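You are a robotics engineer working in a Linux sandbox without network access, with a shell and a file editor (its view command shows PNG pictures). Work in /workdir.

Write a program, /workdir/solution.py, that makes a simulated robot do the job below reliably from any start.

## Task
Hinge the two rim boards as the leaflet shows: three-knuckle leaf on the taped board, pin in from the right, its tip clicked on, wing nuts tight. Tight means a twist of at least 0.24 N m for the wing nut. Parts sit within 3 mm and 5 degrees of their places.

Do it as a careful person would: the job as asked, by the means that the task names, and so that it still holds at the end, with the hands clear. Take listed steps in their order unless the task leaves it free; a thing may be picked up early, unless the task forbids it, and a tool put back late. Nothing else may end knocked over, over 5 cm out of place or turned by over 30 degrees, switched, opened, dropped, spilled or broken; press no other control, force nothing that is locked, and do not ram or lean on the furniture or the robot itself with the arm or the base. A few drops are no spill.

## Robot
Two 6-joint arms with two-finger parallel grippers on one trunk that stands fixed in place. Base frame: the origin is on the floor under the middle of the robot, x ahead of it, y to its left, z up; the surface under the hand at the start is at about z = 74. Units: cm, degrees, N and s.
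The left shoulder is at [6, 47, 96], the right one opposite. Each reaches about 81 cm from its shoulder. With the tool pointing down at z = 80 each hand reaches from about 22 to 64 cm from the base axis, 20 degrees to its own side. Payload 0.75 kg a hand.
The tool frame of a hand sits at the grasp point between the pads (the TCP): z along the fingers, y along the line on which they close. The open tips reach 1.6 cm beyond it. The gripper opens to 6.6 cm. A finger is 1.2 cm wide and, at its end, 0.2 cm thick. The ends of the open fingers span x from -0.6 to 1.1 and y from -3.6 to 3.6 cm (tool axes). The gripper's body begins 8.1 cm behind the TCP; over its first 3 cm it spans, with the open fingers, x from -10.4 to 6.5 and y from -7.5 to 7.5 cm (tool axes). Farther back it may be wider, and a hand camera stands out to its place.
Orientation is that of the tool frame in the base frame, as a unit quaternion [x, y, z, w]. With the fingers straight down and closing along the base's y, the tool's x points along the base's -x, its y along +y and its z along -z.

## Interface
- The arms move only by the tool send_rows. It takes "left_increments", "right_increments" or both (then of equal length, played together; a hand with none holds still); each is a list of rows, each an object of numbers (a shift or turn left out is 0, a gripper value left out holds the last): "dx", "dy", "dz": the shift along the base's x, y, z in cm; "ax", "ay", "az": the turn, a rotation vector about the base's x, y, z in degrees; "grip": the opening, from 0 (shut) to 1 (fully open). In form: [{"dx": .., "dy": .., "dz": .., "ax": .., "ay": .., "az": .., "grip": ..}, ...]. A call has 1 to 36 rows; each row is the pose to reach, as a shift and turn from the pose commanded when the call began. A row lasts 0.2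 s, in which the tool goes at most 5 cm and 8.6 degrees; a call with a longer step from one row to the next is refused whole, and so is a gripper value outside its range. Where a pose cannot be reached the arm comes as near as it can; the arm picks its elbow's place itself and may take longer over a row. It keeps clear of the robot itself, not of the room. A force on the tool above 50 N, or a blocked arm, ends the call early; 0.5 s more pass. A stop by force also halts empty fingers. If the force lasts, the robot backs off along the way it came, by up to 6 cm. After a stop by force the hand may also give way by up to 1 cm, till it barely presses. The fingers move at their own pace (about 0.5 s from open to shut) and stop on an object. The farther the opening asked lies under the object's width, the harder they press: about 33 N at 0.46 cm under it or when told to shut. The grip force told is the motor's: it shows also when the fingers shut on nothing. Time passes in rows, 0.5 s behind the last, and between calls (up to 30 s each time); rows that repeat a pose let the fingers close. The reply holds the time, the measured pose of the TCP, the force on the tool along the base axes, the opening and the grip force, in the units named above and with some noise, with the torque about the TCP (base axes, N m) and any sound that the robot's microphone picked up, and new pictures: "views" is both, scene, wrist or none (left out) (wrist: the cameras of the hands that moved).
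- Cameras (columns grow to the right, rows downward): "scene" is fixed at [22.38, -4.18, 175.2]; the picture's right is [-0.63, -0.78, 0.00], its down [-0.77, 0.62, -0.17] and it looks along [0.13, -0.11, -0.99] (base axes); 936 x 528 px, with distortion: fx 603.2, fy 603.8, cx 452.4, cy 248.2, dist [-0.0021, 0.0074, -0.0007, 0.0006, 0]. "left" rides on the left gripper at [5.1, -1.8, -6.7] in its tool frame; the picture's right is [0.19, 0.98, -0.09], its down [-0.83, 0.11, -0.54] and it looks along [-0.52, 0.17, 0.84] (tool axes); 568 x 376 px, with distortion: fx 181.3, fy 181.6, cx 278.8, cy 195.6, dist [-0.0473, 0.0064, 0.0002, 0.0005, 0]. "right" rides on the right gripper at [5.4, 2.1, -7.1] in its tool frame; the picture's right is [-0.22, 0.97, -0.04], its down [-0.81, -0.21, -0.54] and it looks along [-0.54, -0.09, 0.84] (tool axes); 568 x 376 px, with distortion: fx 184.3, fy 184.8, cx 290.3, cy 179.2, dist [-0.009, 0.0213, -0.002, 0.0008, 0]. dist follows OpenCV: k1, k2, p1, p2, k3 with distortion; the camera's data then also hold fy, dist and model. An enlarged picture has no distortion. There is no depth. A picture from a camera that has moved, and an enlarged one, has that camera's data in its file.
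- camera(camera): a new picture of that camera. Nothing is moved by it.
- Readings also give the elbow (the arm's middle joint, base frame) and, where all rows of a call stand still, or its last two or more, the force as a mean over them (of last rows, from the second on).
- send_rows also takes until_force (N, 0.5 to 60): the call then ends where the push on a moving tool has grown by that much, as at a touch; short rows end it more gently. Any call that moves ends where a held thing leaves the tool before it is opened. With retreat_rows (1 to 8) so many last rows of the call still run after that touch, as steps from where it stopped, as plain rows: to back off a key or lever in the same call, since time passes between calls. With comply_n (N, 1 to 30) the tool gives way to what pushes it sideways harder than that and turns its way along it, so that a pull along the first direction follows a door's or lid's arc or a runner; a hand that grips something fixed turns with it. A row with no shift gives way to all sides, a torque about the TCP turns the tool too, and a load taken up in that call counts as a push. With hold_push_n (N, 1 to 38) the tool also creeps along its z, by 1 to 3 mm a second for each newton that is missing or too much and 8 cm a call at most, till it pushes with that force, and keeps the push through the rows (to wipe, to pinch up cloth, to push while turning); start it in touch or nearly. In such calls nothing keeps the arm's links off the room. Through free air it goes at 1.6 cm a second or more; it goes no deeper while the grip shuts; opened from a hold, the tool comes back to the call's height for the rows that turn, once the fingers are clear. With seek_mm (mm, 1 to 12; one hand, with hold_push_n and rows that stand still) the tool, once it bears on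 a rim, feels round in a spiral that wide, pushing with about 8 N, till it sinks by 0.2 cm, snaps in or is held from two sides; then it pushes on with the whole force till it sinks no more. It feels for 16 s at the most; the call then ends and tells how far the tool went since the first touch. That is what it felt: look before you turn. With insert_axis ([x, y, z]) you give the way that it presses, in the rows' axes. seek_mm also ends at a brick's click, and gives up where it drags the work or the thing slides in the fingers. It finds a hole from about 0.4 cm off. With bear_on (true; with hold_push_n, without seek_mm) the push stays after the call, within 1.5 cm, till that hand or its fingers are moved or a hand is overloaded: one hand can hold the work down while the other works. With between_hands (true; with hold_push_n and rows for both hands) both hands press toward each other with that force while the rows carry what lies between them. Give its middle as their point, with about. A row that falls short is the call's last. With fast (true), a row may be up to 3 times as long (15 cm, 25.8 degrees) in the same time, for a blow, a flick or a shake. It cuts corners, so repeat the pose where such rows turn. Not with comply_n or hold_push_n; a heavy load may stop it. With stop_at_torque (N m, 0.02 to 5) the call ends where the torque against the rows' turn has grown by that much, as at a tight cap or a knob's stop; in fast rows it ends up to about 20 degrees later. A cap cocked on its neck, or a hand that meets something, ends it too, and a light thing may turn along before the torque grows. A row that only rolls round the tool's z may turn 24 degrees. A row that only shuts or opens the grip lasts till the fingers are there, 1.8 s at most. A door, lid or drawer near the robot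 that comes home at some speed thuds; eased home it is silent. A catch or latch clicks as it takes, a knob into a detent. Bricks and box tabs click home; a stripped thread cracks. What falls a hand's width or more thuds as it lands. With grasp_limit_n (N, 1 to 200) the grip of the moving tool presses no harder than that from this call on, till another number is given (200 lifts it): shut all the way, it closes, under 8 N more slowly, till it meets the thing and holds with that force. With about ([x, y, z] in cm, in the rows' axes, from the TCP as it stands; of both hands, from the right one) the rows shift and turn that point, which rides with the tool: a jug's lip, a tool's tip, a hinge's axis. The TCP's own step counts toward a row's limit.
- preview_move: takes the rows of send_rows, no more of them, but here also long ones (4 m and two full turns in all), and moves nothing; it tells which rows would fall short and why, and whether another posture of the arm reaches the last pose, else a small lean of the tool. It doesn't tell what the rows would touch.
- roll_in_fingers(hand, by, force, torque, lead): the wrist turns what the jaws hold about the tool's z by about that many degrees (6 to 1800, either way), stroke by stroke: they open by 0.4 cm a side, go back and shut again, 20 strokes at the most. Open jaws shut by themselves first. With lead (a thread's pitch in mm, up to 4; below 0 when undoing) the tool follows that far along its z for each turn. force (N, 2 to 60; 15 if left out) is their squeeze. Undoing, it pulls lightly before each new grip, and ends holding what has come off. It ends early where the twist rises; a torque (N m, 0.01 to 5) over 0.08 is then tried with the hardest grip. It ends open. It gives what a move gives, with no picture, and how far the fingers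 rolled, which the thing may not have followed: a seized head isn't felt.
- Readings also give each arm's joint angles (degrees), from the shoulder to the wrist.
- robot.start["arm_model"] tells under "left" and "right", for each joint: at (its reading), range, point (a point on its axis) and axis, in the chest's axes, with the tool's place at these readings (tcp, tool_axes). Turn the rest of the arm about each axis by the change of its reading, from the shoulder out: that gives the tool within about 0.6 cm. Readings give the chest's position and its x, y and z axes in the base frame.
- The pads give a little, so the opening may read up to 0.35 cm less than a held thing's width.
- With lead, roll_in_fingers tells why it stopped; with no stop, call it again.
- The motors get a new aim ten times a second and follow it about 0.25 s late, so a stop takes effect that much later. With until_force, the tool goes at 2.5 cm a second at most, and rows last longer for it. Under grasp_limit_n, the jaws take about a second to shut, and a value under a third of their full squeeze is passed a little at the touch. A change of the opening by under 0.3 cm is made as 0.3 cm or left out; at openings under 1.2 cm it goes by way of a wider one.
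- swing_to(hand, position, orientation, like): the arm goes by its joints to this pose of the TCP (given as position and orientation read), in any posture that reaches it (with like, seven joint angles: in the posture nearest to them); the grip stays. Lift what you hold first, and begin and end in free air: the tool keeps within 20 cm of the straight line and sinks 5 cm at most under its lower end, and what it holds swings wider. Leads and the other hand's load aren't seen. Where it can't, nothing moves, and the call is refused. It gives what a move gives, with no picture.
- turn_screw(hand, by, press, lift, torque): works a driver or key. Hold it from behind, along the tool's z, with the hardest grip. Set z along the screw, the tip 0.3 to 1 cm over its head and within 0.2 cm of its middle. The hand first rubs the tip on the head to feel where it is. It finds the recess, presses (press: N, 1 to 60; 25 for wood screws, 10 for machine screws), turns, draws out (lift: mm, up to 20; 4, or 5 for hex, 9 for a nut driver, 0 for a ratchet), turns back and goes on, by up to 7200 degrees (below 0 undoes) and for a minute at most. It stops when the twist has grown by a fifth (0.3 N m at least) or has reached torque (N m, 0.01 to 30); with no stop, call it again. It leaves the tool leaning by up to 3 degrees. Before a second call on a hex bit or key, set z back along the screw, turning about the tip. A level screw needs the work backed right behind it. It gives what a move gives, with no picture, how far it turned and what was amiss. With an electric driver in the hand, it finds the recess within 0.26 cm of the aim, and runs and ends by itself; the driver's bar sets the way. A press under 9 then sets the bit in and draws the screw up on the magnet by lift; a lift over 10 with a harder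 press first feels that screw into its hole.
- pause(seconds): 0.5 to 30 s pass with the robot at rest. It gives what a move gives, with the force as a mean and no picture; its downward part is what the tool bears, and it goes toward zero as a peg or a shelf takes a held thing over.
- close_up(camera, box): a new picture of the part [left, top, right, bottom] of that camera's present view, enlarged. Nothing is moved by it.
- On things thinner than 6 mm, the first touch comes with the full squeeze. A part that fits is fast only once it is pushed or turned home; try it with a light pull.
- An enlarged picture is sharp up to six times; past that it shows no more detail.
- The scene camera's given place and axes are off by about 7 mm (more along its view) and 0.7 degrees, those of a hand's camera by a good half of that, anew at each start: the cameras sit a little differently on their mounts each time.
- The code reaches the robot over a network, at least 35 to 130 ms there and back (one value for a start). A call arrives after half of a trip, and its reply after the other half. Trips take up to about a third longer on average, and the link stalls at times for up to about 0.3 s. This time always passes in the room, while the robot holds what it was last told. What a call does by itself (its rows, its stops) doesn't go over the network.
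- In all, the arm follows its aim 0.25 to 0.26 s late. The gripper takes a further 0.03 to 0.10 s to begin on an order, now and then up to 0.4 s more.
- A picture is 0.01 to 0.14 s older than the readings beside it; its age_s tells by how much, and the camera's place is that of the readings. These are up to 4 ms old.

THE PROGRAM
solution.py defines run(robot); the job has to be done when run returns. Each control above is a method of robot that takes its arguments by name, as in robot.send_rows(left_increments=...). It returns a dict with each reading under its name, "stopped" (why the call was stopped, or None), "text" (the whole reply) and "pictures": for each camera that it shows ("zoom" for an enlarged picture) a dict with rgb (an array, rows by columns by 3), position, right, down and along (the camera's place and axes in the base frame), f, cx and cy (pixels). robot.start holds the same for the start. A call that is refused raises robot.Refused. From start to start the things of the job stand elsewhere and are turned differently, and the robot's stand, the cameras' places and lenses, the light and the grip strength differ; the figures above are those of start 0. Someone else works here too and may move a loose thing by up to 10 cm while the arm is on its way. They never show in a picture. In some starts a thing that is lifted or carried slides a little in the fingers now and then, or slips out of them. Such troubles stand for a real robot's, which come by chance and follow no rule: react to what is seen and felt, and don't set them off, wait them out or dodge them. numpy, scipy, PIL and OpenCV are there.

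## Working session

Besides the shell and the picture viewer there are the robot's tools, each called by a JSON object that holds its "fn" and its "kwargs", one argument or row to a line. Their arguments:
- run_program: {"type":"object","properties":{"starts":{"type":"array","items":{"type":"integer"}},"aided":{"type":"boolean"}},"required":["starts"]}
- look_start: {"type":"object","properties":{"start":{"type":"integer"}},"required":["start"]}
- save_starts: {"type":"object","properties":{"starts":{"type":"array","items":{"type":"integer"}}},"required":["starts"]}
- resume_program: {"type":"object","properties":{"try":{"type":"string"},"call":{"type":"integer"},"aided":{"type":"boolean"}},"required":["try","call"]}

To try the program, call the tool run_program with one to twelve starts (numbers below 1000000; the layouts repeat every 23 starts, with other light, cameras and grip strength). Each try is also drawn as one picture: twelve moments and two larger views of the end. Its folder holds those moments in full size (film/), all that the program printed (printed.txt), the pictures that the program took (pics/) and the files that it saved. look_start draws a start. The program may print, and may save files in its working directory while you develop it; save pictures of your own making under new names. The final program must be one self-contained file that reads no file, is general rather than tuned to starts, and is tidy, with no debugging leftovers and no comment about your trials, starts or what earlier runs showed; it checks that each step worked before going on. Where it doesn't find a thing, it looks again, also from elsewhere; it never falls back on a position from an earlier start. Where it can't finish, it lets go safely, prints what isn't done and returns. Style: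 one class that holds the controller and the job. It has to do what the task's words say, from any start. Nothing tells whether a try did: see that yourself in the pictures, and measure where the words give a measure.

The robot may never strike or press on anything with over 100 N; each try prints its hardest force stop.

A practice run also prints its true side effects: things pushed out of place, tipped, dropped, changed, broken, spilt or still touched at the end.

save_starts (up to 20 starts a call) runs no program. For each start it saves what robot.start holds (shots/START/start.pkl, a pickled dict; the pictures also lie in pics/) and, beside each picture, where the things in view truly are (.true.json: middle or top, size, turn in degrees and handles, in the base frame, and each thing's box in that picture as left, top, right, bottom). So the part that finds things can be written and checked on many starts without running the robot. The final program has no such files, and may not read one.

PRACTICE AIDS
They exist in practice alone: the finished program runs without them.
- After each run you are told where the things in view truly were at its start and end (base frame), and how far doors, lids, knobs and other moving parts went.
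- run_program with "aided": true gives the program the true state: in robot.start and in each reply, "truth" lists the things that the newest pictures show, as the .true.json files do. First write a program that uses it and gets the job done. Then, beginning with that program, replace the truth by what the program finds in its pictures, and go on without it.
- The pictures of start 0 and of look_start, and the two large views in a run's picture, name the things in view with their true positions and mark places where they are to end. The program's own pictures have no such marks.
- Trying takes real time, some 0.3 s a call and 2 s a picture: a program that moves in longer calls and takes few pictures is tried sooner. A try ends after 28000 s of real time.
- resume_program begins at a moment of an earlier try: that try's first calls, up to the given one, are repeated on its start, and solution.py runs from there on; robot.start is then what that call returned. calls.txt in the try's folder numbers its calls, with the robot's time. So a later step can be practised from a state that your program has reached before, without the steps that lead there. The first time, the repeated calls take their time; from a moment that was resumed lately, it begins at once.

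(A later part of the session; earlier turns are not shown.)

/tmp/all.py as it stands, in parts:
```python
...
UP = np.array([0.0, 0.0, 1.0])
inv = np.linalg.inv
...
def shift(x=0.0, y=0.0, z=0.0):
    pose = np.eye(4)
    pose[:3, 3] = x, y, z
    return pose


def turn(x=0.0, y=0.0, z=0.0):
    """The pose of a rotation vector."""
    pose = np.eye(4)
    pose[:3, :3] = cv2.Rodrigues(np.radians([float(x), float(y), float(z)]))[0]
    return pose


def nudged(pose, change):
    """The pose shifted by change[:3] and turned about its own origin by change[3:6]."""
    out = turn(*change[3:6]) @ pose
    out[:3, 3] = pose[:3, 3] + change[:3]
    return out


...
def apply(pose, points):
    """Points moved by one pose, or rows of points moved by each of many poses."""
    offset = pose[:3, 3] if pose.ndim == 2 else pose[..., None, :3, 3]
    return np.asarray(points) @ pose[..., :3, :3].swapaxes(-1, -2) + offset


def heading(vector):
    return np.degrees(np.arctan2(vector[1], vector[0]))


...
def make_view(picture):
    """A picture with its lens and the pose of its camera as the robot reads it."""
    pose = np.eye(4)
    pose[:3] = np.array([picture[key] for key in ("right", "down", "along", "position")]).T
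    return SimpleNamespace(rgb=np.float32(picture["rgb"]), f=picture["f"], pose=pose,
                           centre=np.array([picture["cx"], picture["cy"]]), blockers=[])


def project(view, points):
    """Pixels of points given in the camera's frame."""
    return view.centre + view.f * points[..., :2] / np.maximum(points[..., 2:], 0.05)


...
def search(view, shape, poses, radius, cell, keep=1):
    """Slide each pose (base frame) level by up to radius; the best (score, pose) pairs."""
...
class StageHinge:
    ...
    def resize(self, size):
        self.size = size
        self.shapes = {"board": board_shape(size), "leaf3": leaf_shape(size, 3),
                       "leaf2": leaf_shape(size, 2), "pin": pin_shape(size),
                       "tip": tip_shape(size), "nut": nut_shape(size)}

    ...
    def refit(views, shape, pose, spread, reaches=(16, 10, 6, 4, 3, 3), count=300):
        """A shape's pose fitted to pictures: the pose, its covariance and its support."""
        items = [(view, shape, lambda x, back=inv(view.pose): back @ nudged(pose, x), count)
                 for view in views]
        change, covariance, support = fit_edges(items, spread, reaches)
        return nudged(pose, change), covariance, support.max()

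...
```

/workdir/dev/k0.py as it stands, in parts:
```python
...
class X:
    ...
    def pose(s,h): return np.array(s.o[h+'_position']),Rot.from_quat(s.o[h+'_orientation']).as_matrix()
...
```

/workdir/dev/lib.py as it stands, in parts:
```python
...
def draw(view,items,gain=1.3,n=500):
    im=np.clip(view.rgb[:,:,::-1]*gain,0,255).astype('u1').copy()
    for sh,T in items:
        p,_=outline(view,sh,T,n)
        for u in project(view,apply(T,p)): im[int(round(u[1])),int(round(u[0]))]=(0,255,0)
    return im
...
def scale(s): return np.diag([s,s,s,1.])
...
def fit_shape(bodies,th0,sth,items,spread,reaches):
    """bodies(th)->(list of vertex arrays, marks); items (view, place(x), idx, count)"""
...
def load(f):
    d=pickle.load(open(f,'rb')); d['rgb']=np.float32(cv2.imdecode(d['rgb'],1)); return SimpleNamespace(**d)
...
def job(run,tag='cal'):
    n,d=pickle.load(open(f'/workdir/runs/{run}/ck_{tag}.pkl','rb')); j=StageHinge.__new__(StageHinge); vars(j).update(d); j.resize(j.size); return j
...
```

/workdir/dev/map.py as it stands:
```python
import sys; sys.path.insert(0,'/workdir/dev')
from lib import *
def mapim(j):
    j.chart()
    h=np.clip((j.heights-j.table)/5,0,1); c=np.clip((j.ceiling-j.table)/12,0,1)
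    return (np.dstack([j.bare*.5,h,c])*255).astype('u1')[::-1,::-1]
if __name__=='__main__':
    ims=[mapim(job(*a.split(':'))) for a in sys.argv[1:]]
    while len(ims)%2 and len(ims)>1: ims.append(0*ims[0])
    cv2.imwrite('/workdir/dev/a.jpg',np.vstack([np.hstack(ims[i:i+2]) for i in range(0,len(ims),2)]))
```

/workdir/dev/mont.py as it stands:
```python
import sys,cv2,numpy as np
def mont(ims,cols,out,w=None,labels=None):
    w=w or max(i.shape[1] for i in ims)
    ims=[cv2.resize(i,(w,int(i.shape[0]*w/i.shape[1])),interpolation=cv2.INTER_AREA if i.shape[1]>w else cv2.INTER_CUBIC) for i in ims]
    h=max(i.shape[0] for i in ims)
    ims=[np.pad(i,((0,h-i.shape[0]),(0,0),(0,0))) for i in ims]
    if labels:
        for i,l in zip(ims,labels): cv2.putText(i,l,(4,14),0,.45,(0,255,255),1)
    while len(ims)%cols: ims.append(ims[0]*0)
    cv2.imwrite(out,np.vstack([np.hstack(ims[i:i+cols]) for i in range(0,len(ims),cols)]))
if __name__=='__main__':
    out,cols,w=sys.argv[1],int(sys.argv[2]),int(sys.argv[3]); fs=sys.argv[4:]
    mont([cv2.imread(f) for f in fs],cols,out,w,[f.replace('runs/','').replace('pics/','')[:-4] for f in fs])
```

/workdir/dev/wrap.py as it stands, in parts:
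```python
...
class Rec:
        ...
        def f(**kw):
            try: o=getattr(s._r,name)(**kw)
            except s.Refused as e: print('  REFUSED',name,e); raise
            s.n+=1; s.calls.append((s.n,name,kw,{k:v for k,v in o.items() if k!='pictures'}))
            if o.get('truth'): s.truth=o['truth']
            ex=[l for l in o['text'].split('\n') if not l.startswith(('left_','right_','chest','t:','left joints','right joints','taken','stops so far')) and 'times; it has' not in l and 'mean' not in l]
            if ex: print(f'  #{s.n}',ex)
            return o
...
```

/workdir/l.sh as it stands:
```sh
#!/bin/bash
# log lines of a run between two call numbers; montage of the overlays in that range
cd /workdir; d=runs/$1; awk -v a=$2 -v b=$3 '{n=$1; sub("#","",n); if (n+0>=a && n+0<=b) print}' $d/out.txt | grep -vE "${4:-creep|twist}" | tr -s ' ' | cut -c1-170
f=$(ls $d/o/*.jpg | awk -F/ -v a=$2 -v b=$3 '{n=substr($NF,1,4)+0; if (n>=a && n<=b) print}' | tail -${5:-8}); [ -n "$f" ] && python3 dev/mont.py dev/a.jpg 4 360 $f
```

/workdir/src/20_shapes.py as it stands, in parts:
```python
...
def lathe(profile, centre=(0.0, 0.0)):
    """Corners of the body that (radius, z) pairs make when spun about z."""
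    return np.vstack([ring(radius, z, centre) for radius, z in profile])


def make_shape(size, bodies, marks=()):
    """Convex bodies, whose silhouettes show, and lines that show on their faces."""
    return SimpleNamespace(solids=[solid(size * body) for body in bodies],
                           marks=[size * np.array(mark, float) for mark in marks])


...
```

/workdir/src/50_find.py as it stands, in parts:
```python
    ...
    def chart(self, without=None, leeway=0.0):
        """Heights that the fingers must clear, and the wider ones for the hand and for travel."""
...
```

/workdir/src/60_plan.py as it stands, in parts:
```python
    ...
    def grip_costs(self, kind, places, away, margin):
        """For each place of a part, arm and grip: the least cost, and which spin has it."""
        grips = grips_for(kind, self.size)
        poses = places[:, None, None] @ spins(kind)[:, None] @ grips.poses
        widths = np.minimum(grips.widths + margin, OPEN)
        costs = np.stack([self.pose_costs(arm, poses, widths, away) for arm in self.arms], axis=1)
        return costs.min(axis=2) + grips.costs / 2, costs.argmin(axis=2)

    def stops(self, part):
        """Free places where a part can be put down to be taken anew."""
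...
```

View /workdir/dev/a.jpg

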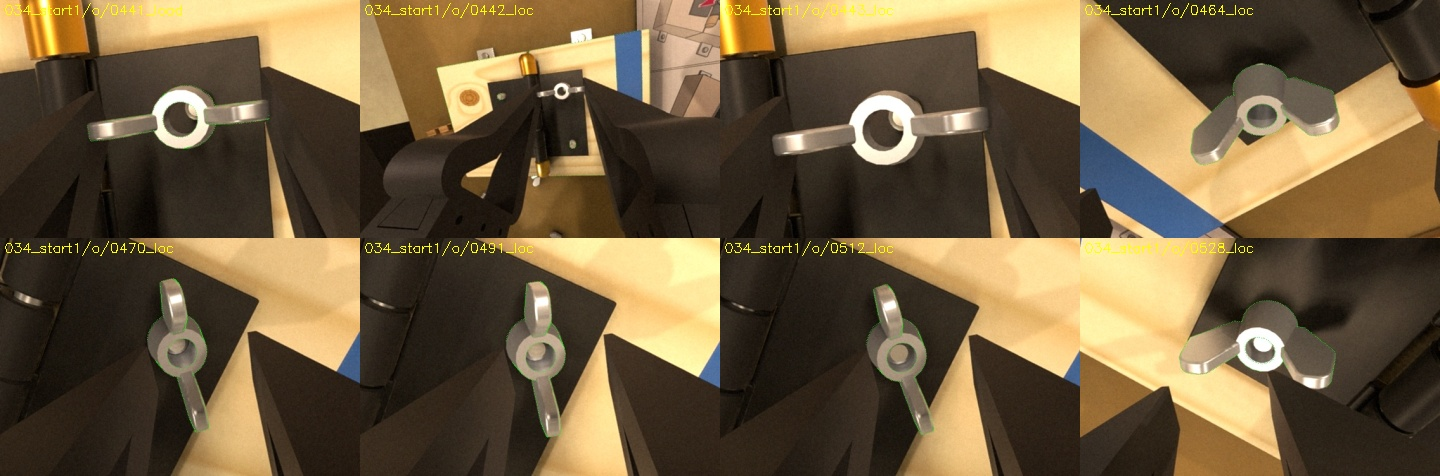

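```bash
cd /workdir && ./l.sh 034_start1 528 620 'creep|at grip|at drop|sight' 1 | sed -E 's/; the commanded.*//' | cut -c1-80 | head -70 | tr '\n' ';'; echo; echo; ./l.sh 034_start0 1278 1293 'locate|load' 1 | cut -c1-60 | tr '\n' ';' ;  ./l.sh 034_start0 1475 1487 'xx' 1 | cut -c1-70 | tr '\n' ';' ; echo; ./l.sh 034_start0 960 1005 'creep' 1;  ./l.sh 034_start8 461 545 'creep|sight|at ' 1; python3 dev/mont.py dev/a.jpg 4 360 $(ls runs/034_start0/o/{100,103}*_lo* | tail -6) $(ls runs/034_start8/o/05[1-4]*_loa* | tail -2)
```

```text
#528 locate nut [ 0.06 -0.14 -0.07 -0.18 -0.29 84.46] 0.875; #531 ['stopped in row 18 (right hand): the torque grew by the amount asked;#533 twist -96.385 1.338 0.365;#534 twist -94.608 1.162 0.243;#535 twist -92.095 0.249 0.093;#536 twist -90.305 0.058 0.012;#537 twist -88.747 0.1 0.102;#538 twist -87.539 0.492 0.092;#539 twist -85.91 0.463 0.12;#540 twist -84.524 0.677 0.114;#541 twist -82.662 0.415 0.103;#542 twist -81.365 0.718 0.099;#543 twist -79.68 0.633 0.128;#544 twist -77.751 0.304 0.094;#545 twist -75.998 0.151 0.043;#546 twist -74.71 0.463 0.155;#547 twist -72.804 0.157 0.108;#548 twist -71.817 0.77 0.207;#549 twist -69.922 0.475 0.107;#550 twist -68.095 0.249 0.117;#551 twist -66.443 0.196 0.015; #552 ['stopped in row 1 (right hand): the held thing left the tool;#552 stroke 12 False -147 2058 0.135 -0.052;#556 locate nut [ 0.02 0. -0.01 0.21 0.33 39.28] 0.926; #559 ['stopped in row 19 (right hand): the torque grew by the amount asked;#561 twist -96.761 1.124 0.217;#562 twist -94.281 0.243 0.153;#563 twist -93.222 0.785 0.151; #564 ['stopped in row 2 (right hand): the held thing left the tool;#564 stroke 13 False -147 2072 0.124 0.078; #566 ['stopped in row 3 (right hand): the held thing left the tool;#569 locate nut [ 0.03 0.02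 -0.03 -0.53 0.12 12.98] 0.959; #572 ['stopped in row 18 (right hand): the torque grew by the amount asked;#574 twist -96.889 0.811 0.166;#575 twist -94.826 0.348 0.064;#576 twist -93.099 0.222 0.108;#577 twist -91.52 0.242 0.094;#578 twist -89.894 0.217 0.08;#579 twist -88.477 0.399 0.055;#580 twist -87.005 0.527 0.107;#581 twist -85.106 0.228 0.039;#582 twist -83.717 0.439 0.086;#583 twist -81.969 0.292 0.088;#584 twist -80.631 0.553 0.112;#585 twist -79.02 0.542 0.127; #586 ['stopped in row 2 (right hand): the held thing left the tool;#586 stroke 14 False -146 2099 0.121 -0.003;#590 locate nut [-0.02 -0.02 -0.02 -0.44 0.5 27.42] 0.922; #593 ['stopped in row 18 (right hand): the torque grew by the amount asked;#595 twist -96.318 0.908 0.204;#596 twist -94.381 0.571 0.064;#597 twist -92.366 0.157 0.089;#598 twist -91.152 0.542 0.089;#599 twist -89.595 0.585 0.122;#600 twist -88.202 0.792 0.106;#601 twist -86.687 0.877 0.124;#602 twist -84.765 0.556 0.146;#603 twist -82.852 0.243 0.1;#604 twist -81.455 0.445 0.138;#605 twist -79.828 0.419 0.148;#606 twist -78.238 0.428 0.116;#607 twist -76.468 0.258 0.127;#608 twist -75.421 0.812 0.125;#609 twist -73.505 0.495 0.098;#610 twist -72.286 0.876 0.157;#611 twist -70.764 0.954 0.183;#612 twist -69.314 1.104 0.194;#613 twist -67.578 0.968 0.157;#614 twist -65.578 0.568 0.121; #615 ['stopped in row 2 (right hand): the held thing left the tool;

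#1280 creep 1.189 [ 0.04 -0.05 0. ] 0.0;#1281 creep 1.189 [ 0.04 -0.05 0. ] 0.03;#1282 creep 1.189 [ 0.04 -0.05 0. ] 0.06;#1283 creep 1.18 [-0.04 -0.05 0. ] 0.072;#1284 creep 1.16 [-0.13 0.01 0. ] 0.182;#1285 creep 1.153 [-0.21 -0.02 0. ] 0.197;#1286 creep 1.133 [-0.28 -0.06 0. ] 0.188;#1287 creep 0.854 [-0.07 0.06 0. ] 0.0;#1288 creep 0.705 [-0.05 0.09 0. ] 0.0;#1289 creep 0.685 [-0.04 0.09 0. ] 0.0;#1290 creep 0.685 [0.02 0.02 0. ] 0.03;#1291 creep 0.686 [-0.02 0.01 0. ] 0.18;#1292 creep 0.697 [-0.08 -0.04 0. ] 0.33;#1293 creep 0.688 [-0.08 -0.13 0. ] 0.36;#1293 nut on [0.08 0.13 0.44];#1475 load nut 3.09 0.893 [ 0. -0. -0. -0.01 0. -0.02];#1477 locate board [ 0.08 0.04 0.02 -0.05 0.15 -0.1 ] 0.925;#1478 creep 1.356 [-0.12 -0.18 0. ] 0.0;#1479 creep 1.355 [-0.19 -0.21 0. ] 0.028;#1480 creep 1.05 [-0.08 -0.12 0. ] 0.0;#1481 creep 1.02 [-0.06 -0.11 0. ] 0.0;#1482 creep 0.807 [0.07 0. 0. ] 0.0;#1483 creep 0.797 [0.07 0. 0. ] 0.01;#1484 creep 0.797 [0.07 0. 0. ] 0.04;#1485 creep 0.799 [ 0.02 -0. 0. ] 0.07;#1486 creep 0.791 [-0.04 0.01 0. ] 0.207;#1487 creep 0.793 [-0.06 -0.01 0. ] 0.357;#1487 nut on [0.06 0.01 0.54];
#963 sight nut 0.922 0.922 [-0.07 0.02 0.13 0.58 0.23 -2.32] h 0.759 [-1. -0.01 -0.01]
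#963 plan nut 11.087 right 1.139 30.002 (array([ 38.41, -24.03, 74.49]), 90, 30)
#965 sight nut 0.873 0.874 [-0.01 -0.02 0.1 0.23 0.08 -0.01] h 0.766 [-1. -0. -0.01]
#972 at grip [-0.05 0.02 -0.04 -0.18 2.11 0.35]
#975 load nut 1.08 0.703 [-0.08 0.04 -0.16 4.65 16.61 -5. ]
#978 at drop [ 0.09 0.12 0.14 0.37 -0.3 0.15]
#984 sight nut 0.7 0.863 [ -0.45 -0.12 -0.16 -3.77 -16.95 6.03] h 0.605 [-0.95 0.3 -0. ]
#984 plan nut 3.875 right 3.17 40.199 None
#986 sight nut 0.58 0.791 [ -0.03 0.08 -0.18 -3.83 -16.55 0.99] h 0.44 [-0.96 0.29 0.02]
#995 at grip [ 0.04 0.03 -0.16 0.13 -0.2 0.05]
#998 load nut 3.03 0.736 [ 0.19 0.12 0.06 -15.87 -0.1 -8.02]
#1001 load nut 3.03 0.808 [ 0.02 0.01 -0.03 -0.42 0.3 0.07]
#1003 locate board [ 0.03 -0. -0.08 -0.29 0.08 0. ] 0.814
#468 CHECKPOINT s4 t 648.8 real 639
#471 plan nut 7.869 right 3.179 20.928 (array([39.84, 0.17, 78.66]), 10, 60)
#487 load nut 3.08 0.728 [ 0.02 -0.01 0.03 -0.64 -0.56 -1.08]
#496 plan nut 1.111 left 3.179 19.285 None
#510 load nut 3.08 0.903 [ 0.04 0.01 -0.06 -0.49 -0.37 -0.29]
#514 load nut 3.08 0.903 [ 0.03 -0.02 -0.05 0.27 0.63 0.34]
#516 locate board [-0.03 0.04 -0. -0.01 0.09 -0.07] 0.984
#542 nut on [ 0.12 0.02 -0.02]
#544 nut pull 15 [ 0.27 -0.11 0.55] 0.531
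#545 OFFER FAILED nut
```

View /workdir/dev/a.jpg

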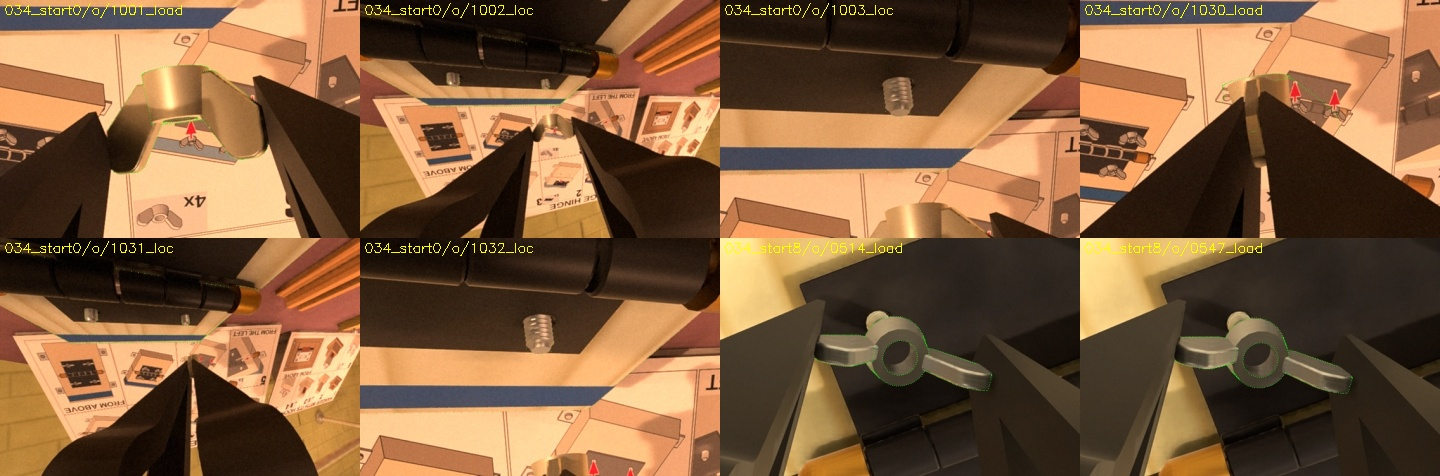

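```bash
cd /workdir && ./l.sh 034_start12 140 223 'creep|SURVEY' 8; cat > dev/t12.py <<'E'
from lib import *
for run in ('034_start11','034_start12'):
    j=job(run,'s1'); part=[p for p in j.loose if p.kind=='leaf2'][0]; j.chart(part)
    print(run,j.board[:3,3],heading(j.board[:,0]),[a.shoulder for a in j.arms],part.pose[:3,3],heading(part.pose[:,0]))
    h=j.grip_costs('leaf2',part.pose[None],3*UP,.7)[0][0]; f=j.grip_costs('leaf2',(shift(z=.6)@j.board@turn(z=180))[None],2.6*UP,.4)[0][0]
    for a in (0,1): print(' here',np.flatnonzero(np.isfinite(h[a])),'\n final',np.flatnonzero(np.isfinite(f[a])))
    st=j.stops(part); print(len(st),np.unique(st[:,:2,3].round(-1),axis=0).tolist())
E
cd dev; python3 t12.py; cp a.jpg b.jpg; python3 map.py 034_start11:s1 034_start12:s1 034_start3:s0 034_start8:s4; python3 -c "
import cv2,numpy as np
a=cv2.imread('a.jpg');b=cv2.imread('b.jpg');b=cv2.resize(b,(a.shape[1],b.shape[0]*a.shape[1]//b.shape[1]));cv2.imwrite('a.jpg',np.vstack([b,a]))"
```

```text
#141 load leaf2 5.26 0.888 [-0.07 -0. -0.02 0.11 -0.83 -0.33]
#144 at drop [ 0.04 0.04 -0.21 0.17 0.22 0.2 ]
#149 sight leaf2 0.711 0.711 [ 0.05 -0.02 0.16 0.29 -0.45 -0.17] h -0.045 [0. 0.01 1. ]
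#149 plan leaf2 7.611 right 5.235 7.618 (array([ 52.68, -24.34, 74.81]), 0, 7)
#152 sight leaf2 0.843 0.843 [-0.1 -0.16 0.01 -0.22 0.96 0.2 ] h -0.03 [-0.01 0. 1. ]
#160 at grip [-0.03 -0.06 -0.05 -0.01 0.2 0.21]
#163 load leaf2 5.26 0.902 [-0.05 -0.01 0.02 -0.14 -0.21 -0.3 ]
#166 at drop [ 0.03 -0.03 0.07 -0.1 -0.03 -0.01]
#171 sight leaf2 0.764 0.765 [ 0.05 0.15 0.01 0.22 0.36 -0.36] h 0.081 [-0. 0.01 1. ]
#171 plan leaf2 2.586 right 1.22 29.656 None
#174 sight leaf2 0.794 0.839 [-0.06 -0.05 -0.21 -0.21 -0.24 0.2 ] h -0.132 [-0. 0. 1.]
#178 at grip [ 0.02 0.02 -0.07 0.21 0.4 -0.14]
#181 load leaf2 1.17 0.913 [-0.03 -0.01 -0.01 -0.4 -0.28 0.1 ]
 #182 ['stopped in row 33 (right hand): the held thing left the tool; the commanded pose is now the measured one']
#182 UNLOAD leaf2
#194 sight leaf2 0.216 0.434 [-0.59 0.54 2.22 -2.63 -0.2 3.92] h 2.221 [-0.01 0.04 1. ]
#197 sight leaf2 0.439 0.462 [-0.52 0.11 -0.38 4.24 -2.92 2.54] h -0.382 [-0.04 -0.08 1. ]
#197 GHOST leaf2 [46.58 -7.21 75.56]
#208 sight leaf2 0.422 0.431 [0.11 0.56 1.76 0.93 0.08 2.73] h 3.563 [ 0. -0.02 1. ]
#211 sight leaf2 0.428 0.453 [-0.7 -0.12 -2.25 3.56 -2.87 2.3 ] h -0.453 [-0.04 -0.07 1. ]
#211 GHOST leaf2 [46.36 -6.99 77.36]
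#222 sight leaf2 0.437 0.441 [-0.08 0.08 0. -0.91 1.21 0.54] h 0.001 [-0. -0.03 1. ]
#222 GHOST leaf2 [ 55.58 -16.86 75.56]
034_start11 [52.49 -1.09 77.74] -4.437351301818616 [array([ 6.  , 46.99, 96.  ]), array([  6.  , -47.01,  96.  ])] [55.09 21.07 73.82] -156.00000000000003
 here [10 11 12 13 14 15 16 17 18 19 20 21 26 27 28 29 30 31 33 36 38 39 40 41 49 66 67 68 69 70 71 77 78 79] 
 final []
 here [] 
 final [34 74 75]
15 [[30.0, -20.0], [40.0, -20.0], [40.0, 20.0], [50.0, 20.0], [60.0, 20.0]]
034_start12 [54.94 -5.25 78.57] -8.991272829464625 [array([ 6.  , 47.01, 95.98]), array([  6.  , -46.99,  95.98])] [64.38 16.15 76.61] -5.999999999999997
 here [  2   3   4   5   6   7  50  51  52  53  54  60  61  82  83  84  85  88  90  91  92  93  94 100 101] 
 final []
 here [] 
 final [34 35 72 73 74 75 84]
108 [[40.0, -0.0], [40.0, 10.0], [40.0, 20.0], [50.0, -20.0], [50.0, 20.0], [60.0, -20.0], [60.0, 10.0], [60.0, 20.0], [70.0, 10.0], [70.0, 20.0]]
```

View /workdir/dev/a.jpg

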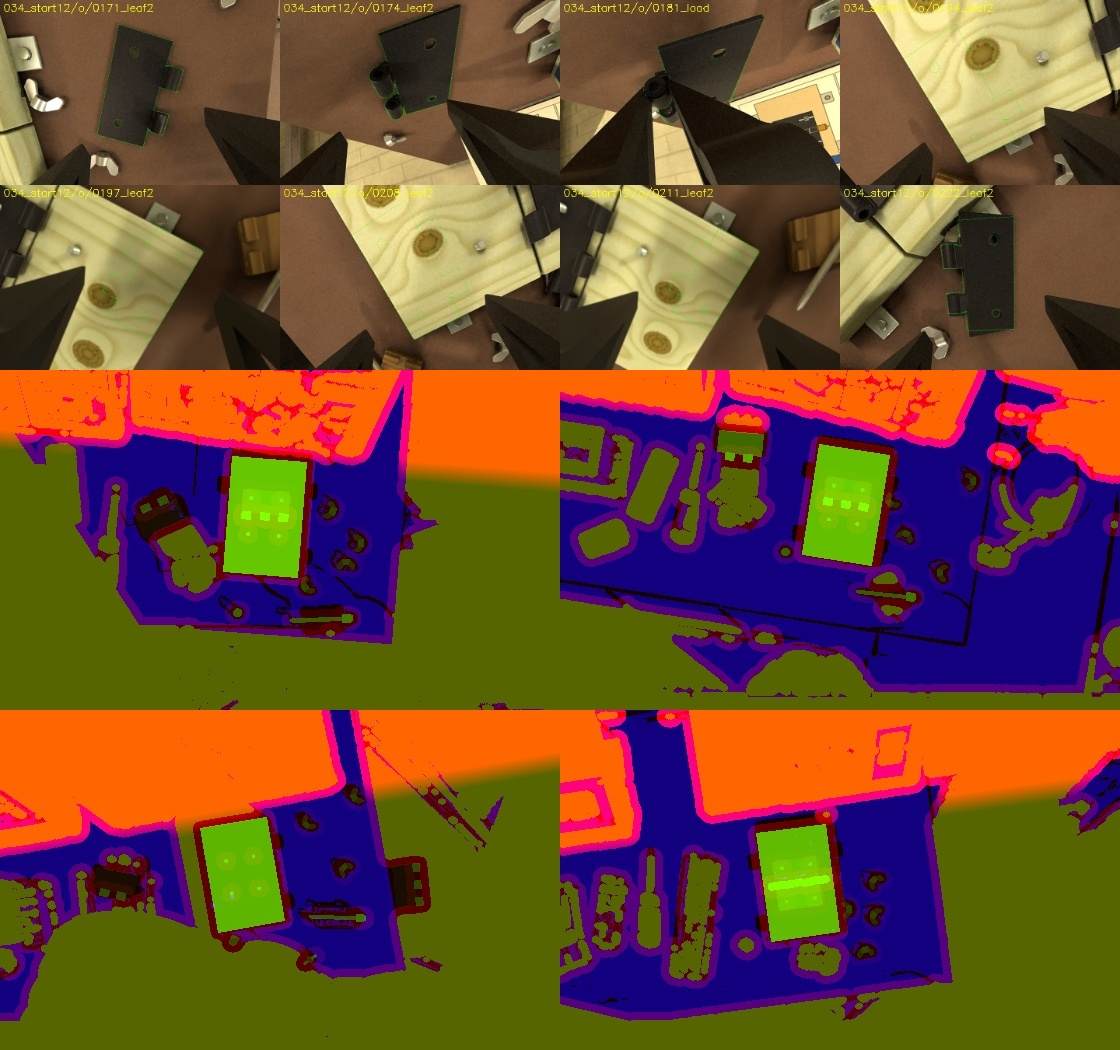

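```bash
cd /workdir && for s in 0 1 3 8 11 12; do echo "$s: $(grep -B1 'held thing' runs/034_start$s/out.txt | grep -A1 -E ' (load|at|plan|nut pull|nut on|creep) ' | tr -s ' ' | sed -E 's/\[ ?-?[0-9].*//; s/the held.*//; s/stopped in//' | tr '\n' ' ')"; done; ./l.sh 034_start1 249 284 'creep' 3; cp dev/a.jpg dev/b.jpg;  ./l.sh 034_start8 802 870 'creep|SURVEY|sight' 1; ./l.sh 034_start3 372 900 'creep|SURVEY|sight|locate|at ' 4 | sed -E 's/\(the readings.*//' | cut -c1-100 | head -40;python3 -c "
import cv2,numpy as np
a=cv2.imread('dev/a.jpg');b=cv2.imread('dev/b.jpg');c=cv2.imread('runs/034_start3/film.png')[600:960,:640];b=np.pad(b,((0,0),(0,1440-b.shape[1]),(0,0)));d=cv2.imread('runs/034_start11/film.png')[600:960,:640];cv2.imwrite('dev/a.jpg',np.vstack([b,a,np.pad(np.hstack([c,d]),((0,0),(0,160),(0,0)))]))"
```

```text
0: 
1: 
3: #283 load leaf2 1.08 0.877   #284 [' row 25 (left hand):  -- #569 creep 0.665   #570 [' row 1 (right hand):  
8: #796 creep 0.651   #797 [' row 1 (right hand):  -- #1172 at grip   #1174 [' row 5 (right hand):  -- #1250 creep 0.521   #1251 [' row 1 (right hand):  
11: 
12: #181 load leaf2 1.17 0.913   #182 [' row 33 (right hand):  
#251 sight tip 0.868 0.868 [ 0.15 0.06 0.14 -0.12 -2.68 0.86] h 0.14 [ 0.04 -0.02 -1. ]
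#251 plan tip 8.153 left 1.505 40.21 (array([38.88, 13.24, 75.11]), 100, 63)
#253 sight tip 0.832 0.832 [-0.07 -0.04 0.07 -1.92 3.96 -2.17] h 0.136 [-0. 0.04 -1. ]
#260 at grip [ 0. -0.06 -0.02 0.07 -0.3 -0.15]
#263 load tip 1.42 0.831 [-0.03 -0.05 -0.07 0.87 -1.99 1.45]
 #266 ['stopped in row 7 (left hand): the force on the tool passed its limit at 50 N (the readings are from after the stop); the commanded pose is now the measured one']
 #273 ['stopped in row 17 (left hand): the force on the tool passed its limit at 50 N (the readings are from after the stop); the commanded pose is now the measured one']
#273 at drop [ 0.6 -1.61 4.37 -4.37 -3.15 0.37]
#279 sight tip 0.038 0.206 [ -0.59 -1.6 -4.36 2.21 -10.55 -65.54] h 0.745 [-1. 0. 0.01]
#283 sight tip 0.066 0.227 [ 0.42 -2.12 -4.36 -2.61 -11.3 -119.09] h 0.744 [-1. 0. 0.]
#283 GHOST tip [38.61 11.4 79.61]
#802 UNLOAD nut
#813 plan nut 8.092 right 3.179 2.63 (array([ 44.97, -13.61, 75.5 ]), 90, 0)
#820 at grip [ 0.06 -0.06 -0. 0.2 -0.33 -0.21]
#823 load nut 3.08 0.963 [ 0.04 -0.01 0.02 -0.45 -0.18 -0.94]
#826 at drop [ 0.12 0.13 0.07 0.29 -0.32 0.07]
#832 plan nut 3.334 right 3.179 40.186 None
#849 at grip [0.06 0.09 0.02 0.24 0.28 0.28]
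#852 load nut 0.84 0.596 [ 0.01 0.04 -0.08 15.6 8.49 9.19]
#852 UNLOAD nut
#855 at drop [-0.12 0.06 -0.07 0.02 0.22 -0.03]
#870 plan nut 2.603 right 3.179 29.552 None
#373 plan leaf2 1.633 left 4.959 15.033 None
#385 load leaf2 4.97 0.937 [-0.01 -0.01 -0.02 0.51 0.93 -0.25]
#388 load leaf2 4.97 0.932 [ 0.01 -0. 0.03 -0.16 2.26 -0.16]
#408 load leaf2 4.97 0.857 [-0.01 0.02 0. -0.11 0.1 0.06]
#413 CHECKPOINT s2 t 851.1 real 939
#416 plan pin 1.802 right 1.415 18.979 None
#433 load pin 1.27 0.745 [-0.05 -0.01 -0.03 -0.03 -0.23 -0.5 ]
#435 load pin 1.27 0.708 [-0.01 0. 0.01 0.05 -0.09 0. ]
#528 pin short 0.465
#543 pin short 0.873
#562 pin short 1.383
 #570 ['stopped in row 1 (right hand): the held thing left the tool; the commanded pose is now the m
#575 pin short -0.216
#591 pin short -0.515
#629 OFFER FAILED pin
#631 UNLOAD pin
#645 GHOST pin [61.19 8.04 75.75]
#659 GHOST pin [61.2 4.44 75.75]
#670 GHOST pin [ 41.04 -28.79 75.75]
#681 GHOST pin [ 44.24 -28.19 75.75]
#692 plan pin 12.861 left 1.415 6.917 (array([43.68, 17. , 75.19]), 92, 7)
#698 GHOST pin [45.67 26.05 75.83]
#709 plan pin 12.856 left 1.415 7.18 (array([43.68, 17. , 75.19]), 92, 7)
#715 GHOST pin [45.68 26.06 75.81]
#726 plan pin 12.855 left 1.415 7.411 (array([43.68, 17. , 75.19]), 92, 7)
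#732 GHOST pin [45.68 26.05 75.68]
#743 GHOST pin [46.96 24.8 75.75]
#754 GHOST pin [41.04 25.21 75.75]
#768 GHOST pin [45.76 20.59 75.75]
#779 GHOST pin [ 38.64 -29.19 75.75]
#790 GHOST pin [ 43.24 -28.39 75.75]
#801 GHOST pin [43.44 25.41 75.75]
#810 END 2 t 1416.0 real 1420
```

View /workdir/dev/a.jpg

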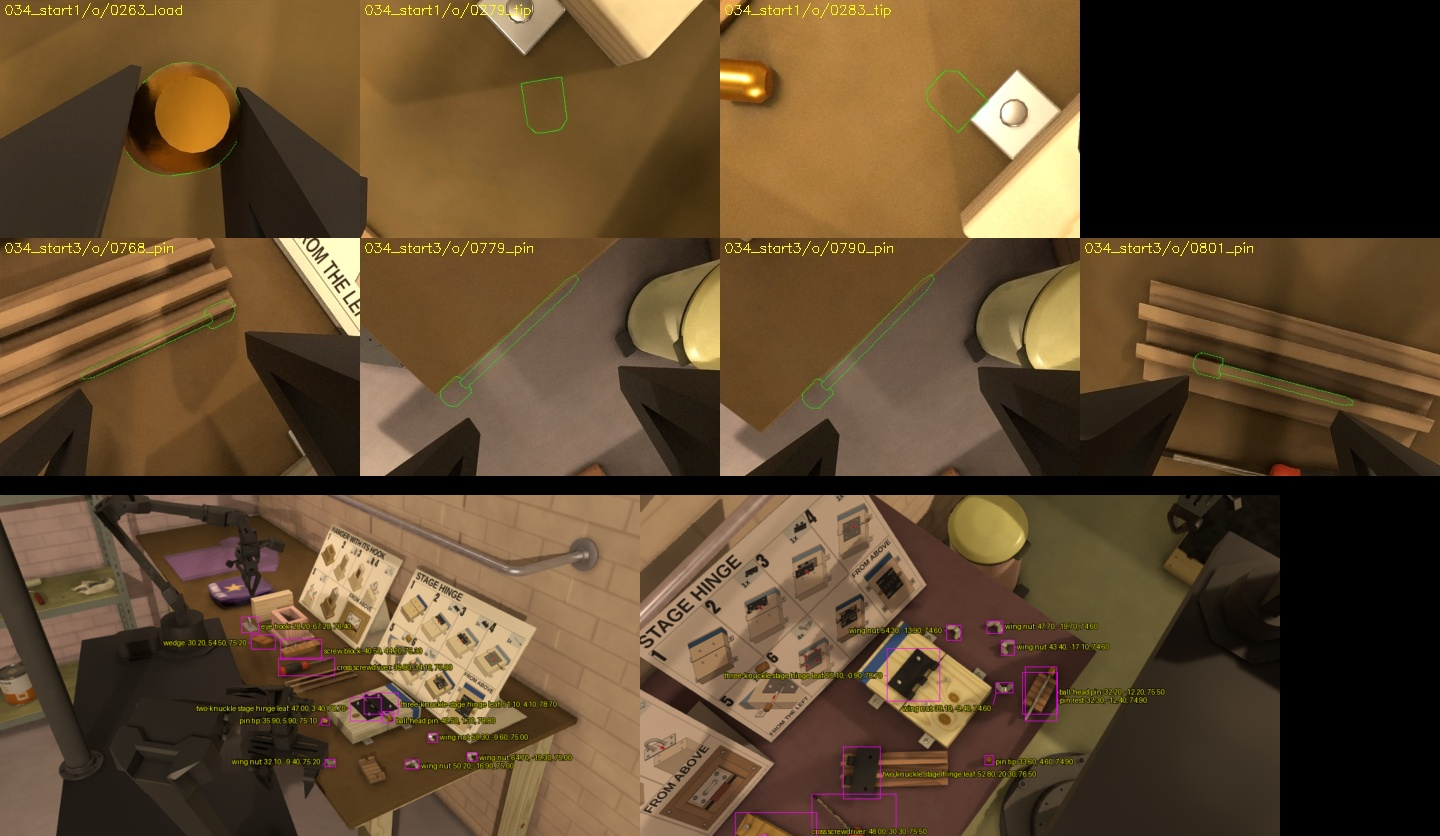

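```bash
cd /workdir/dev && cat > t13.py <<'E'
from lib import *
import json,re
items=[];ims=[];k=0;V=[]
for s in (0,1,3,8):
    run=f'034_start{s}'; j=job(run,'s2'); part=[p for p in j.loose if p.kind=='pin'][0]
    ns=[int(l.split()[0][1:]) for l in open(f'/workdir/runs/{run}/out.txt') if 'sight pin' in l][:2]
    P=part.pose
    for n in ns:
        v=load(f'/workdir/runs/{run}/v/{n:04d}.pkl')
        gs=[p for _,p in search(v,j.shapes['pin'],[nudged(P,np.r_[0,0,0,0,0,y]) for y in (0,-3,3)],1.5,.1)]+[P]
        P,_,sup=max((j.refit([v],j.shapes['pin'],g@shift(z=d),[.3,.3,.3,1,1,8]) for g in gs for d in (0,-.2,.2)),key=lambda f:f[2])
        items.append((v,lambda x,P=P,b=inv(v.pose),k=k,sz=j.size:b@nudged(P,x[6*k:])@scale(sz),range(6*k,6*k+6),900)); k+=1
def bodies(t): return [lathe([(t[0],0),(t[0],-t[1]),(t[2],-t[3])]),lathe([(t[4],0),(t[4],t[5]-t[6]),(t[8],t[5]-.15),(t[7],t[5])])],[]
th,sd,x=fit_shape(bodies,np.array([.735,1.47,.48,1.78,.3,9.86,.6,.12,.22]),np.array([.01,.05,.05,.05,.02,.2,.1,.05,.03]),items,np.tile([.2,.2,.3,1,1,2],k),(8,6,4,3,3,3))
print(th.round(3).tolist(),sd,x.reshape(-1,6)[:,2])
sh=make_shape(1,*bodies(th))
for v,pl,_,_ in items[::2]:
    im=draw(v,[(sh,pl(x))],n=300)
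    for z in (-.9,9.4):
        c=project(v,apply(pl(x),(0,0,z))); ims.append(cv2.resize(cv2.getRectSubPix(im,(80,80),tuple(c)),(180,180),interpolation=cv2.INTER_CUBIC))
row=np.hstack(ims); T=[]
for s in range(23):
    f=glob.glob(f'/workdir/shots/{s}/pics/*scene.true.json')
    if not f: continue
    d=json.load(open(f[0])); im=cv2.imread(f[0].replace('.true.json','.png')); d=d if isinstance(d,list) else d.get('things',d)
    b=[t for t in d if 'leaf' in t['name'] and 'knuck' in t['name']]
    if b: l,t,r,bt=b[0]['box']; T.append(cv2.getRectSubPix(im,(60,60),((l+r)/2,(t+bt)/2)))
T=np.hstack(T); cv2.imwrite('a.jpg',np.vstack([row,np.pad(T,((0,0),(0,1440-T.shape[1]),(0,0)))]))
E
python3 t13.py
```

```text
[0.738, 1.375, 0.474, 1.745, 0.282, 10.167, 0.521, 0.114, 0.217] [0.01 0.02 0.02 0.02 0.   0.07 0.07 0.03 0.01] [ 0.06  0.17 -0.02  0.09 -0.42  0.08 -0.11  0.09]Traceback (most recent call last):
  File "/workdir/dev/t13.py", line 27, in <module>
    if b: l,t,r,bt=b[0]['box']; T.append(cv2.getRectSubPix(im,(60,60),((l+r)/2,(t+bt)/2)))
                   ~~~~^^^^^^^
KeyError: 'box'
```

View /workdir/dev/a.jpg

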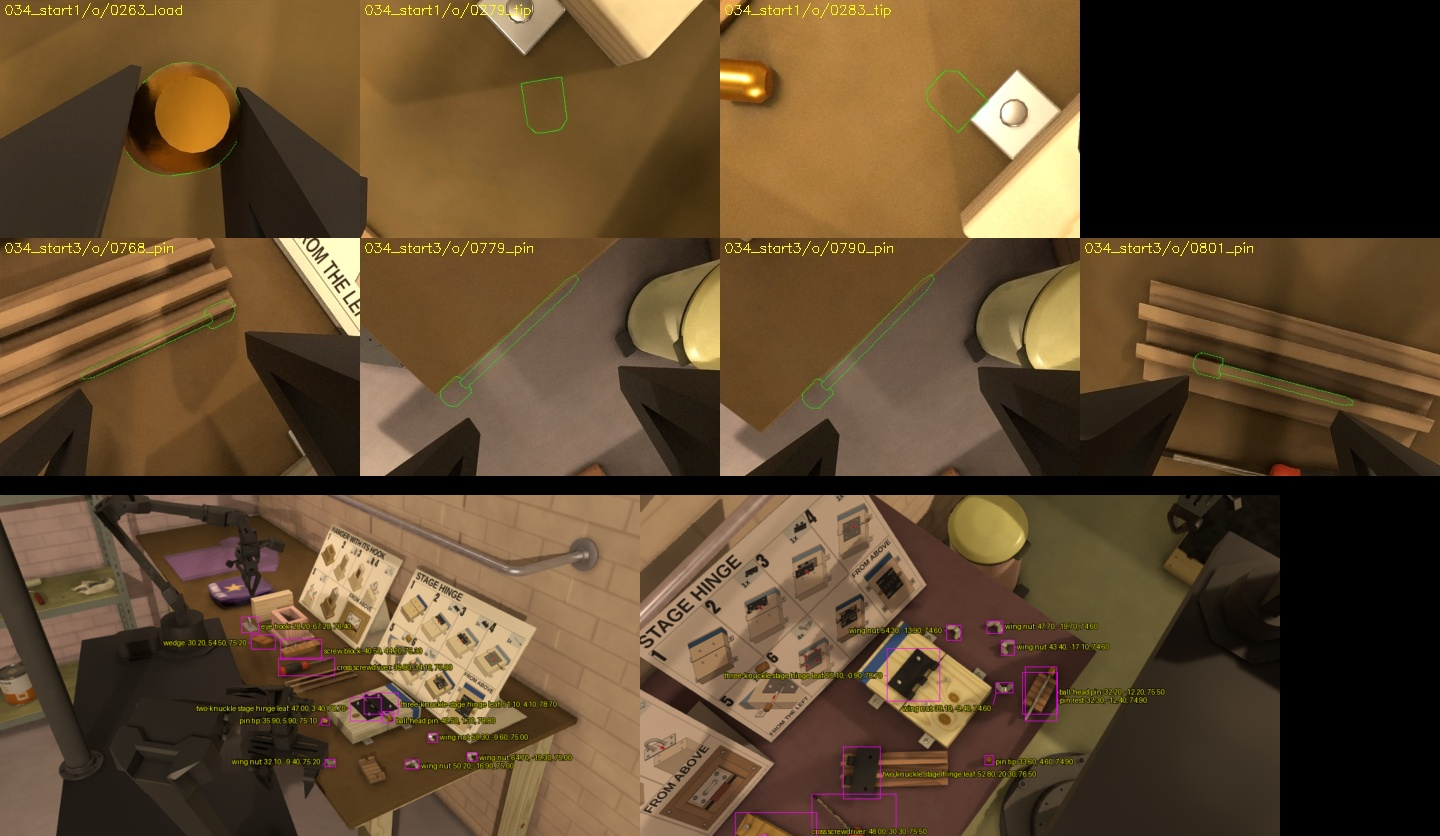

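```bash
cd /workdir/dev && sed -i "s/b\[0\]\['box'\]/[v for kk,v in b[0].items() if 'box' in kk or 'pic' in kk or 'pix' in kk][0]/" t13.py && python3 t13.py; python3 -c "
from lib import *
for s in (0,1,3,8,11,12): print(s,round(job(f'034_start{s}','s0').size,3),[l.split('|')[1] for l in open('all.txt').read().split('-- ')[1+s].split('\n') if 'ball' in l or 'three' in l])"
```

```text
[0.738, 1.375, 0.474, 1.745, 0.282, 10.167, 0.521, 0.114, 0.217] [0.01 0.02 0.02 0.02 0.   0.07 0.07 0.03 0.01] [ 0.06  0.17 -0.02  0.09 -0.42  0.08 -0.11  0.09]
0 0.99 [' 8.8 5.5 1.5 ', ' 1.5 1.5 11.6 ']
1 1.024 [' 9.1 5.7 1.5 ', ' 1.5 1.5 12.0 ']
3 0.963 [' 8.5 5.4 1.4 ', ' 1.4 1.4 11.3 ']
8 0.993 [' 8.8 5.5 1.4 ', ' 1.5 1.5 11.6 ']
11 1.059 [' 9.4 5.9 1.6 ', ' 1.6 1.6 12.4 ']
12 1.016 [' 9.0 5.7 1.5 ', ' 1.5 1.5 11.9 ']Traceback (most recent call last):
  File "/workdir/dev/t13.py", line 27, in <module>
    if b: l,t,r,bt=[v for kk,v in b[0].items() if 'box' in kk or 'pic' in kk or 'pix' in kk][0]; T.append(cv2.getRectSubPix(im,(60,60),((l+r)/2,(t+bt)/2)))
                   ~~~~~~~~~~~~~~~~~~~~~~~~~~~~~~~~~~~~~~~~~~~~~~~~~~~~~~~~~~~~~~~~~~~~~~~~~^^^
IndexError: list index out of range
```

View /workdir/dev/a.jpg

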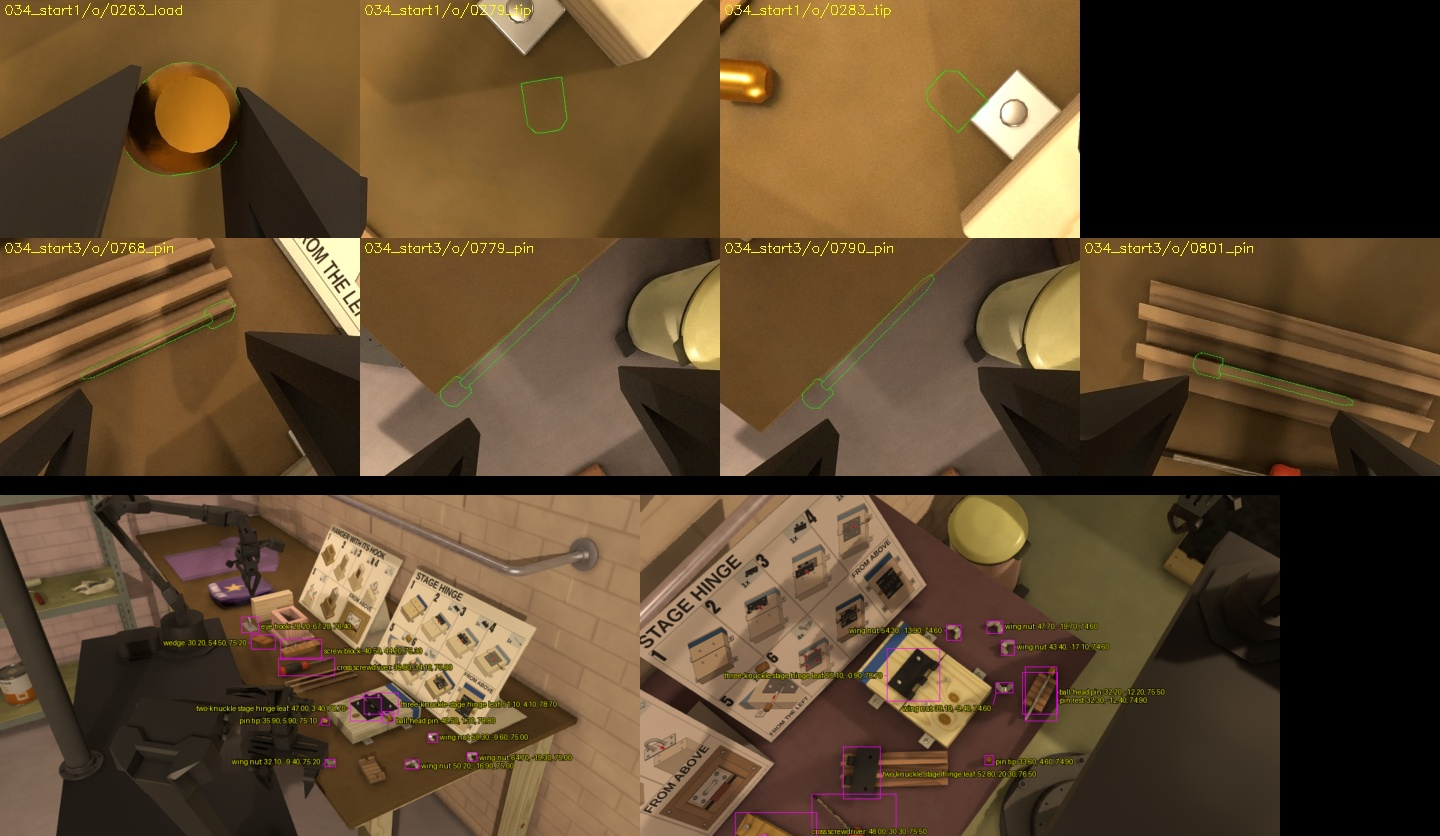

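```bash
cd /workdir/dev && rm a.jpg; sed -i "s/if 'box' in kk or 'pic' in kk or 'pix' in kk/if isinstance(v,list) and len(v)==4 and max(v)>2/" t13.py && python3 t13.py; ls -la a.jpg
```

```text
[0.738, 1.375, 0.474, 1.745, 0.282, 10.167, 0.521, 0.114, 0.217] [0.01 0.02 0.02 0.02 0.   0.07 0.07 0.03 0.01] [ 0.06  0.17 -0.02  0.09 -0.42  0.08 -0.11  0.09]Traceback (most recent call last):
  File "/workdir/dev/t13.py", line 27, in <module>
    if b: l,t,r,bt=[v for kk,v in b[0].items() if isinstance(v,list) and len(v)==4 and max(v)>2][0]; T.append(cv2.getRectSubPix(im,(60,60),((l+r)/2,(t+bt)/2)))
                   ~~~~~~~~~~~~~~~~~~~~~~~~~~~~~~~~~~~~~~~~~~~~~~~~~~~~~~~~~~~~~~~~~~~~~~~~~~~~~^^^
IndexError: list index out of range
ls: cannot access 'a.jpg': No such file or directory
```

```bash
cd /workdir/dev && head -c 500 ../shots/0/pics/*scene.true.json | tr -d '\n '; echo; python3 - <<'E'
s=open('t13.py').read()
i=s.index("    if b: l,t,r,bt"); k=s.index("\n",i)
s=s[:i]+"""    if b:
        v=make_view(pickle.load(open(f'/workdir/shots/{s}/start.pkl','rb'))['pictures']['scene']); T.append(cv2.getRectSubPix(im,(60,60),tuple(project(v,apply(inv(v.pose),b[-1]['centre'])))))"""+s[k:]
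open('t13.py','w').write(s)
E
python3 t13.py; ls a.jpg
```

```text
{"time_s":0.0,"things":[{"name":"three-knucklestagehingeleaf","centre":[39.2,6.2,76.5],"size":[8.8,5.5,1.5],"yaw":98.0,"tilt":0,"foot_top_z":[75.8,77.3],"box":[312,282,355,339]},{"name":"two-knucklestagehingeleaf","centre":[49.8,1.9,76.5],"size":[8.8,5.5,1.5],"yaw":103.0,"tilt":0,"foot_top_z":[75.8,77.3],"box":[297,216,347,271]},{"name":"ball-headpin","centre":[32.1,-16.1,75.4],"size":[1.5,1.5,11.6],"yaw":-29.0,"tilt":90,"foot_t
[0.738, 1.375, 0.474, 1.745, 0.282, 10.167, 0.521, 0.114, 0.217] [0.01 0.02 0.02 0.02 0.   0.07 0.07 0.03 0.01] [ 0.06  0.17 -0.02  0.09 -0.42  0.08 -0.11  0.09]
a.jpg
```

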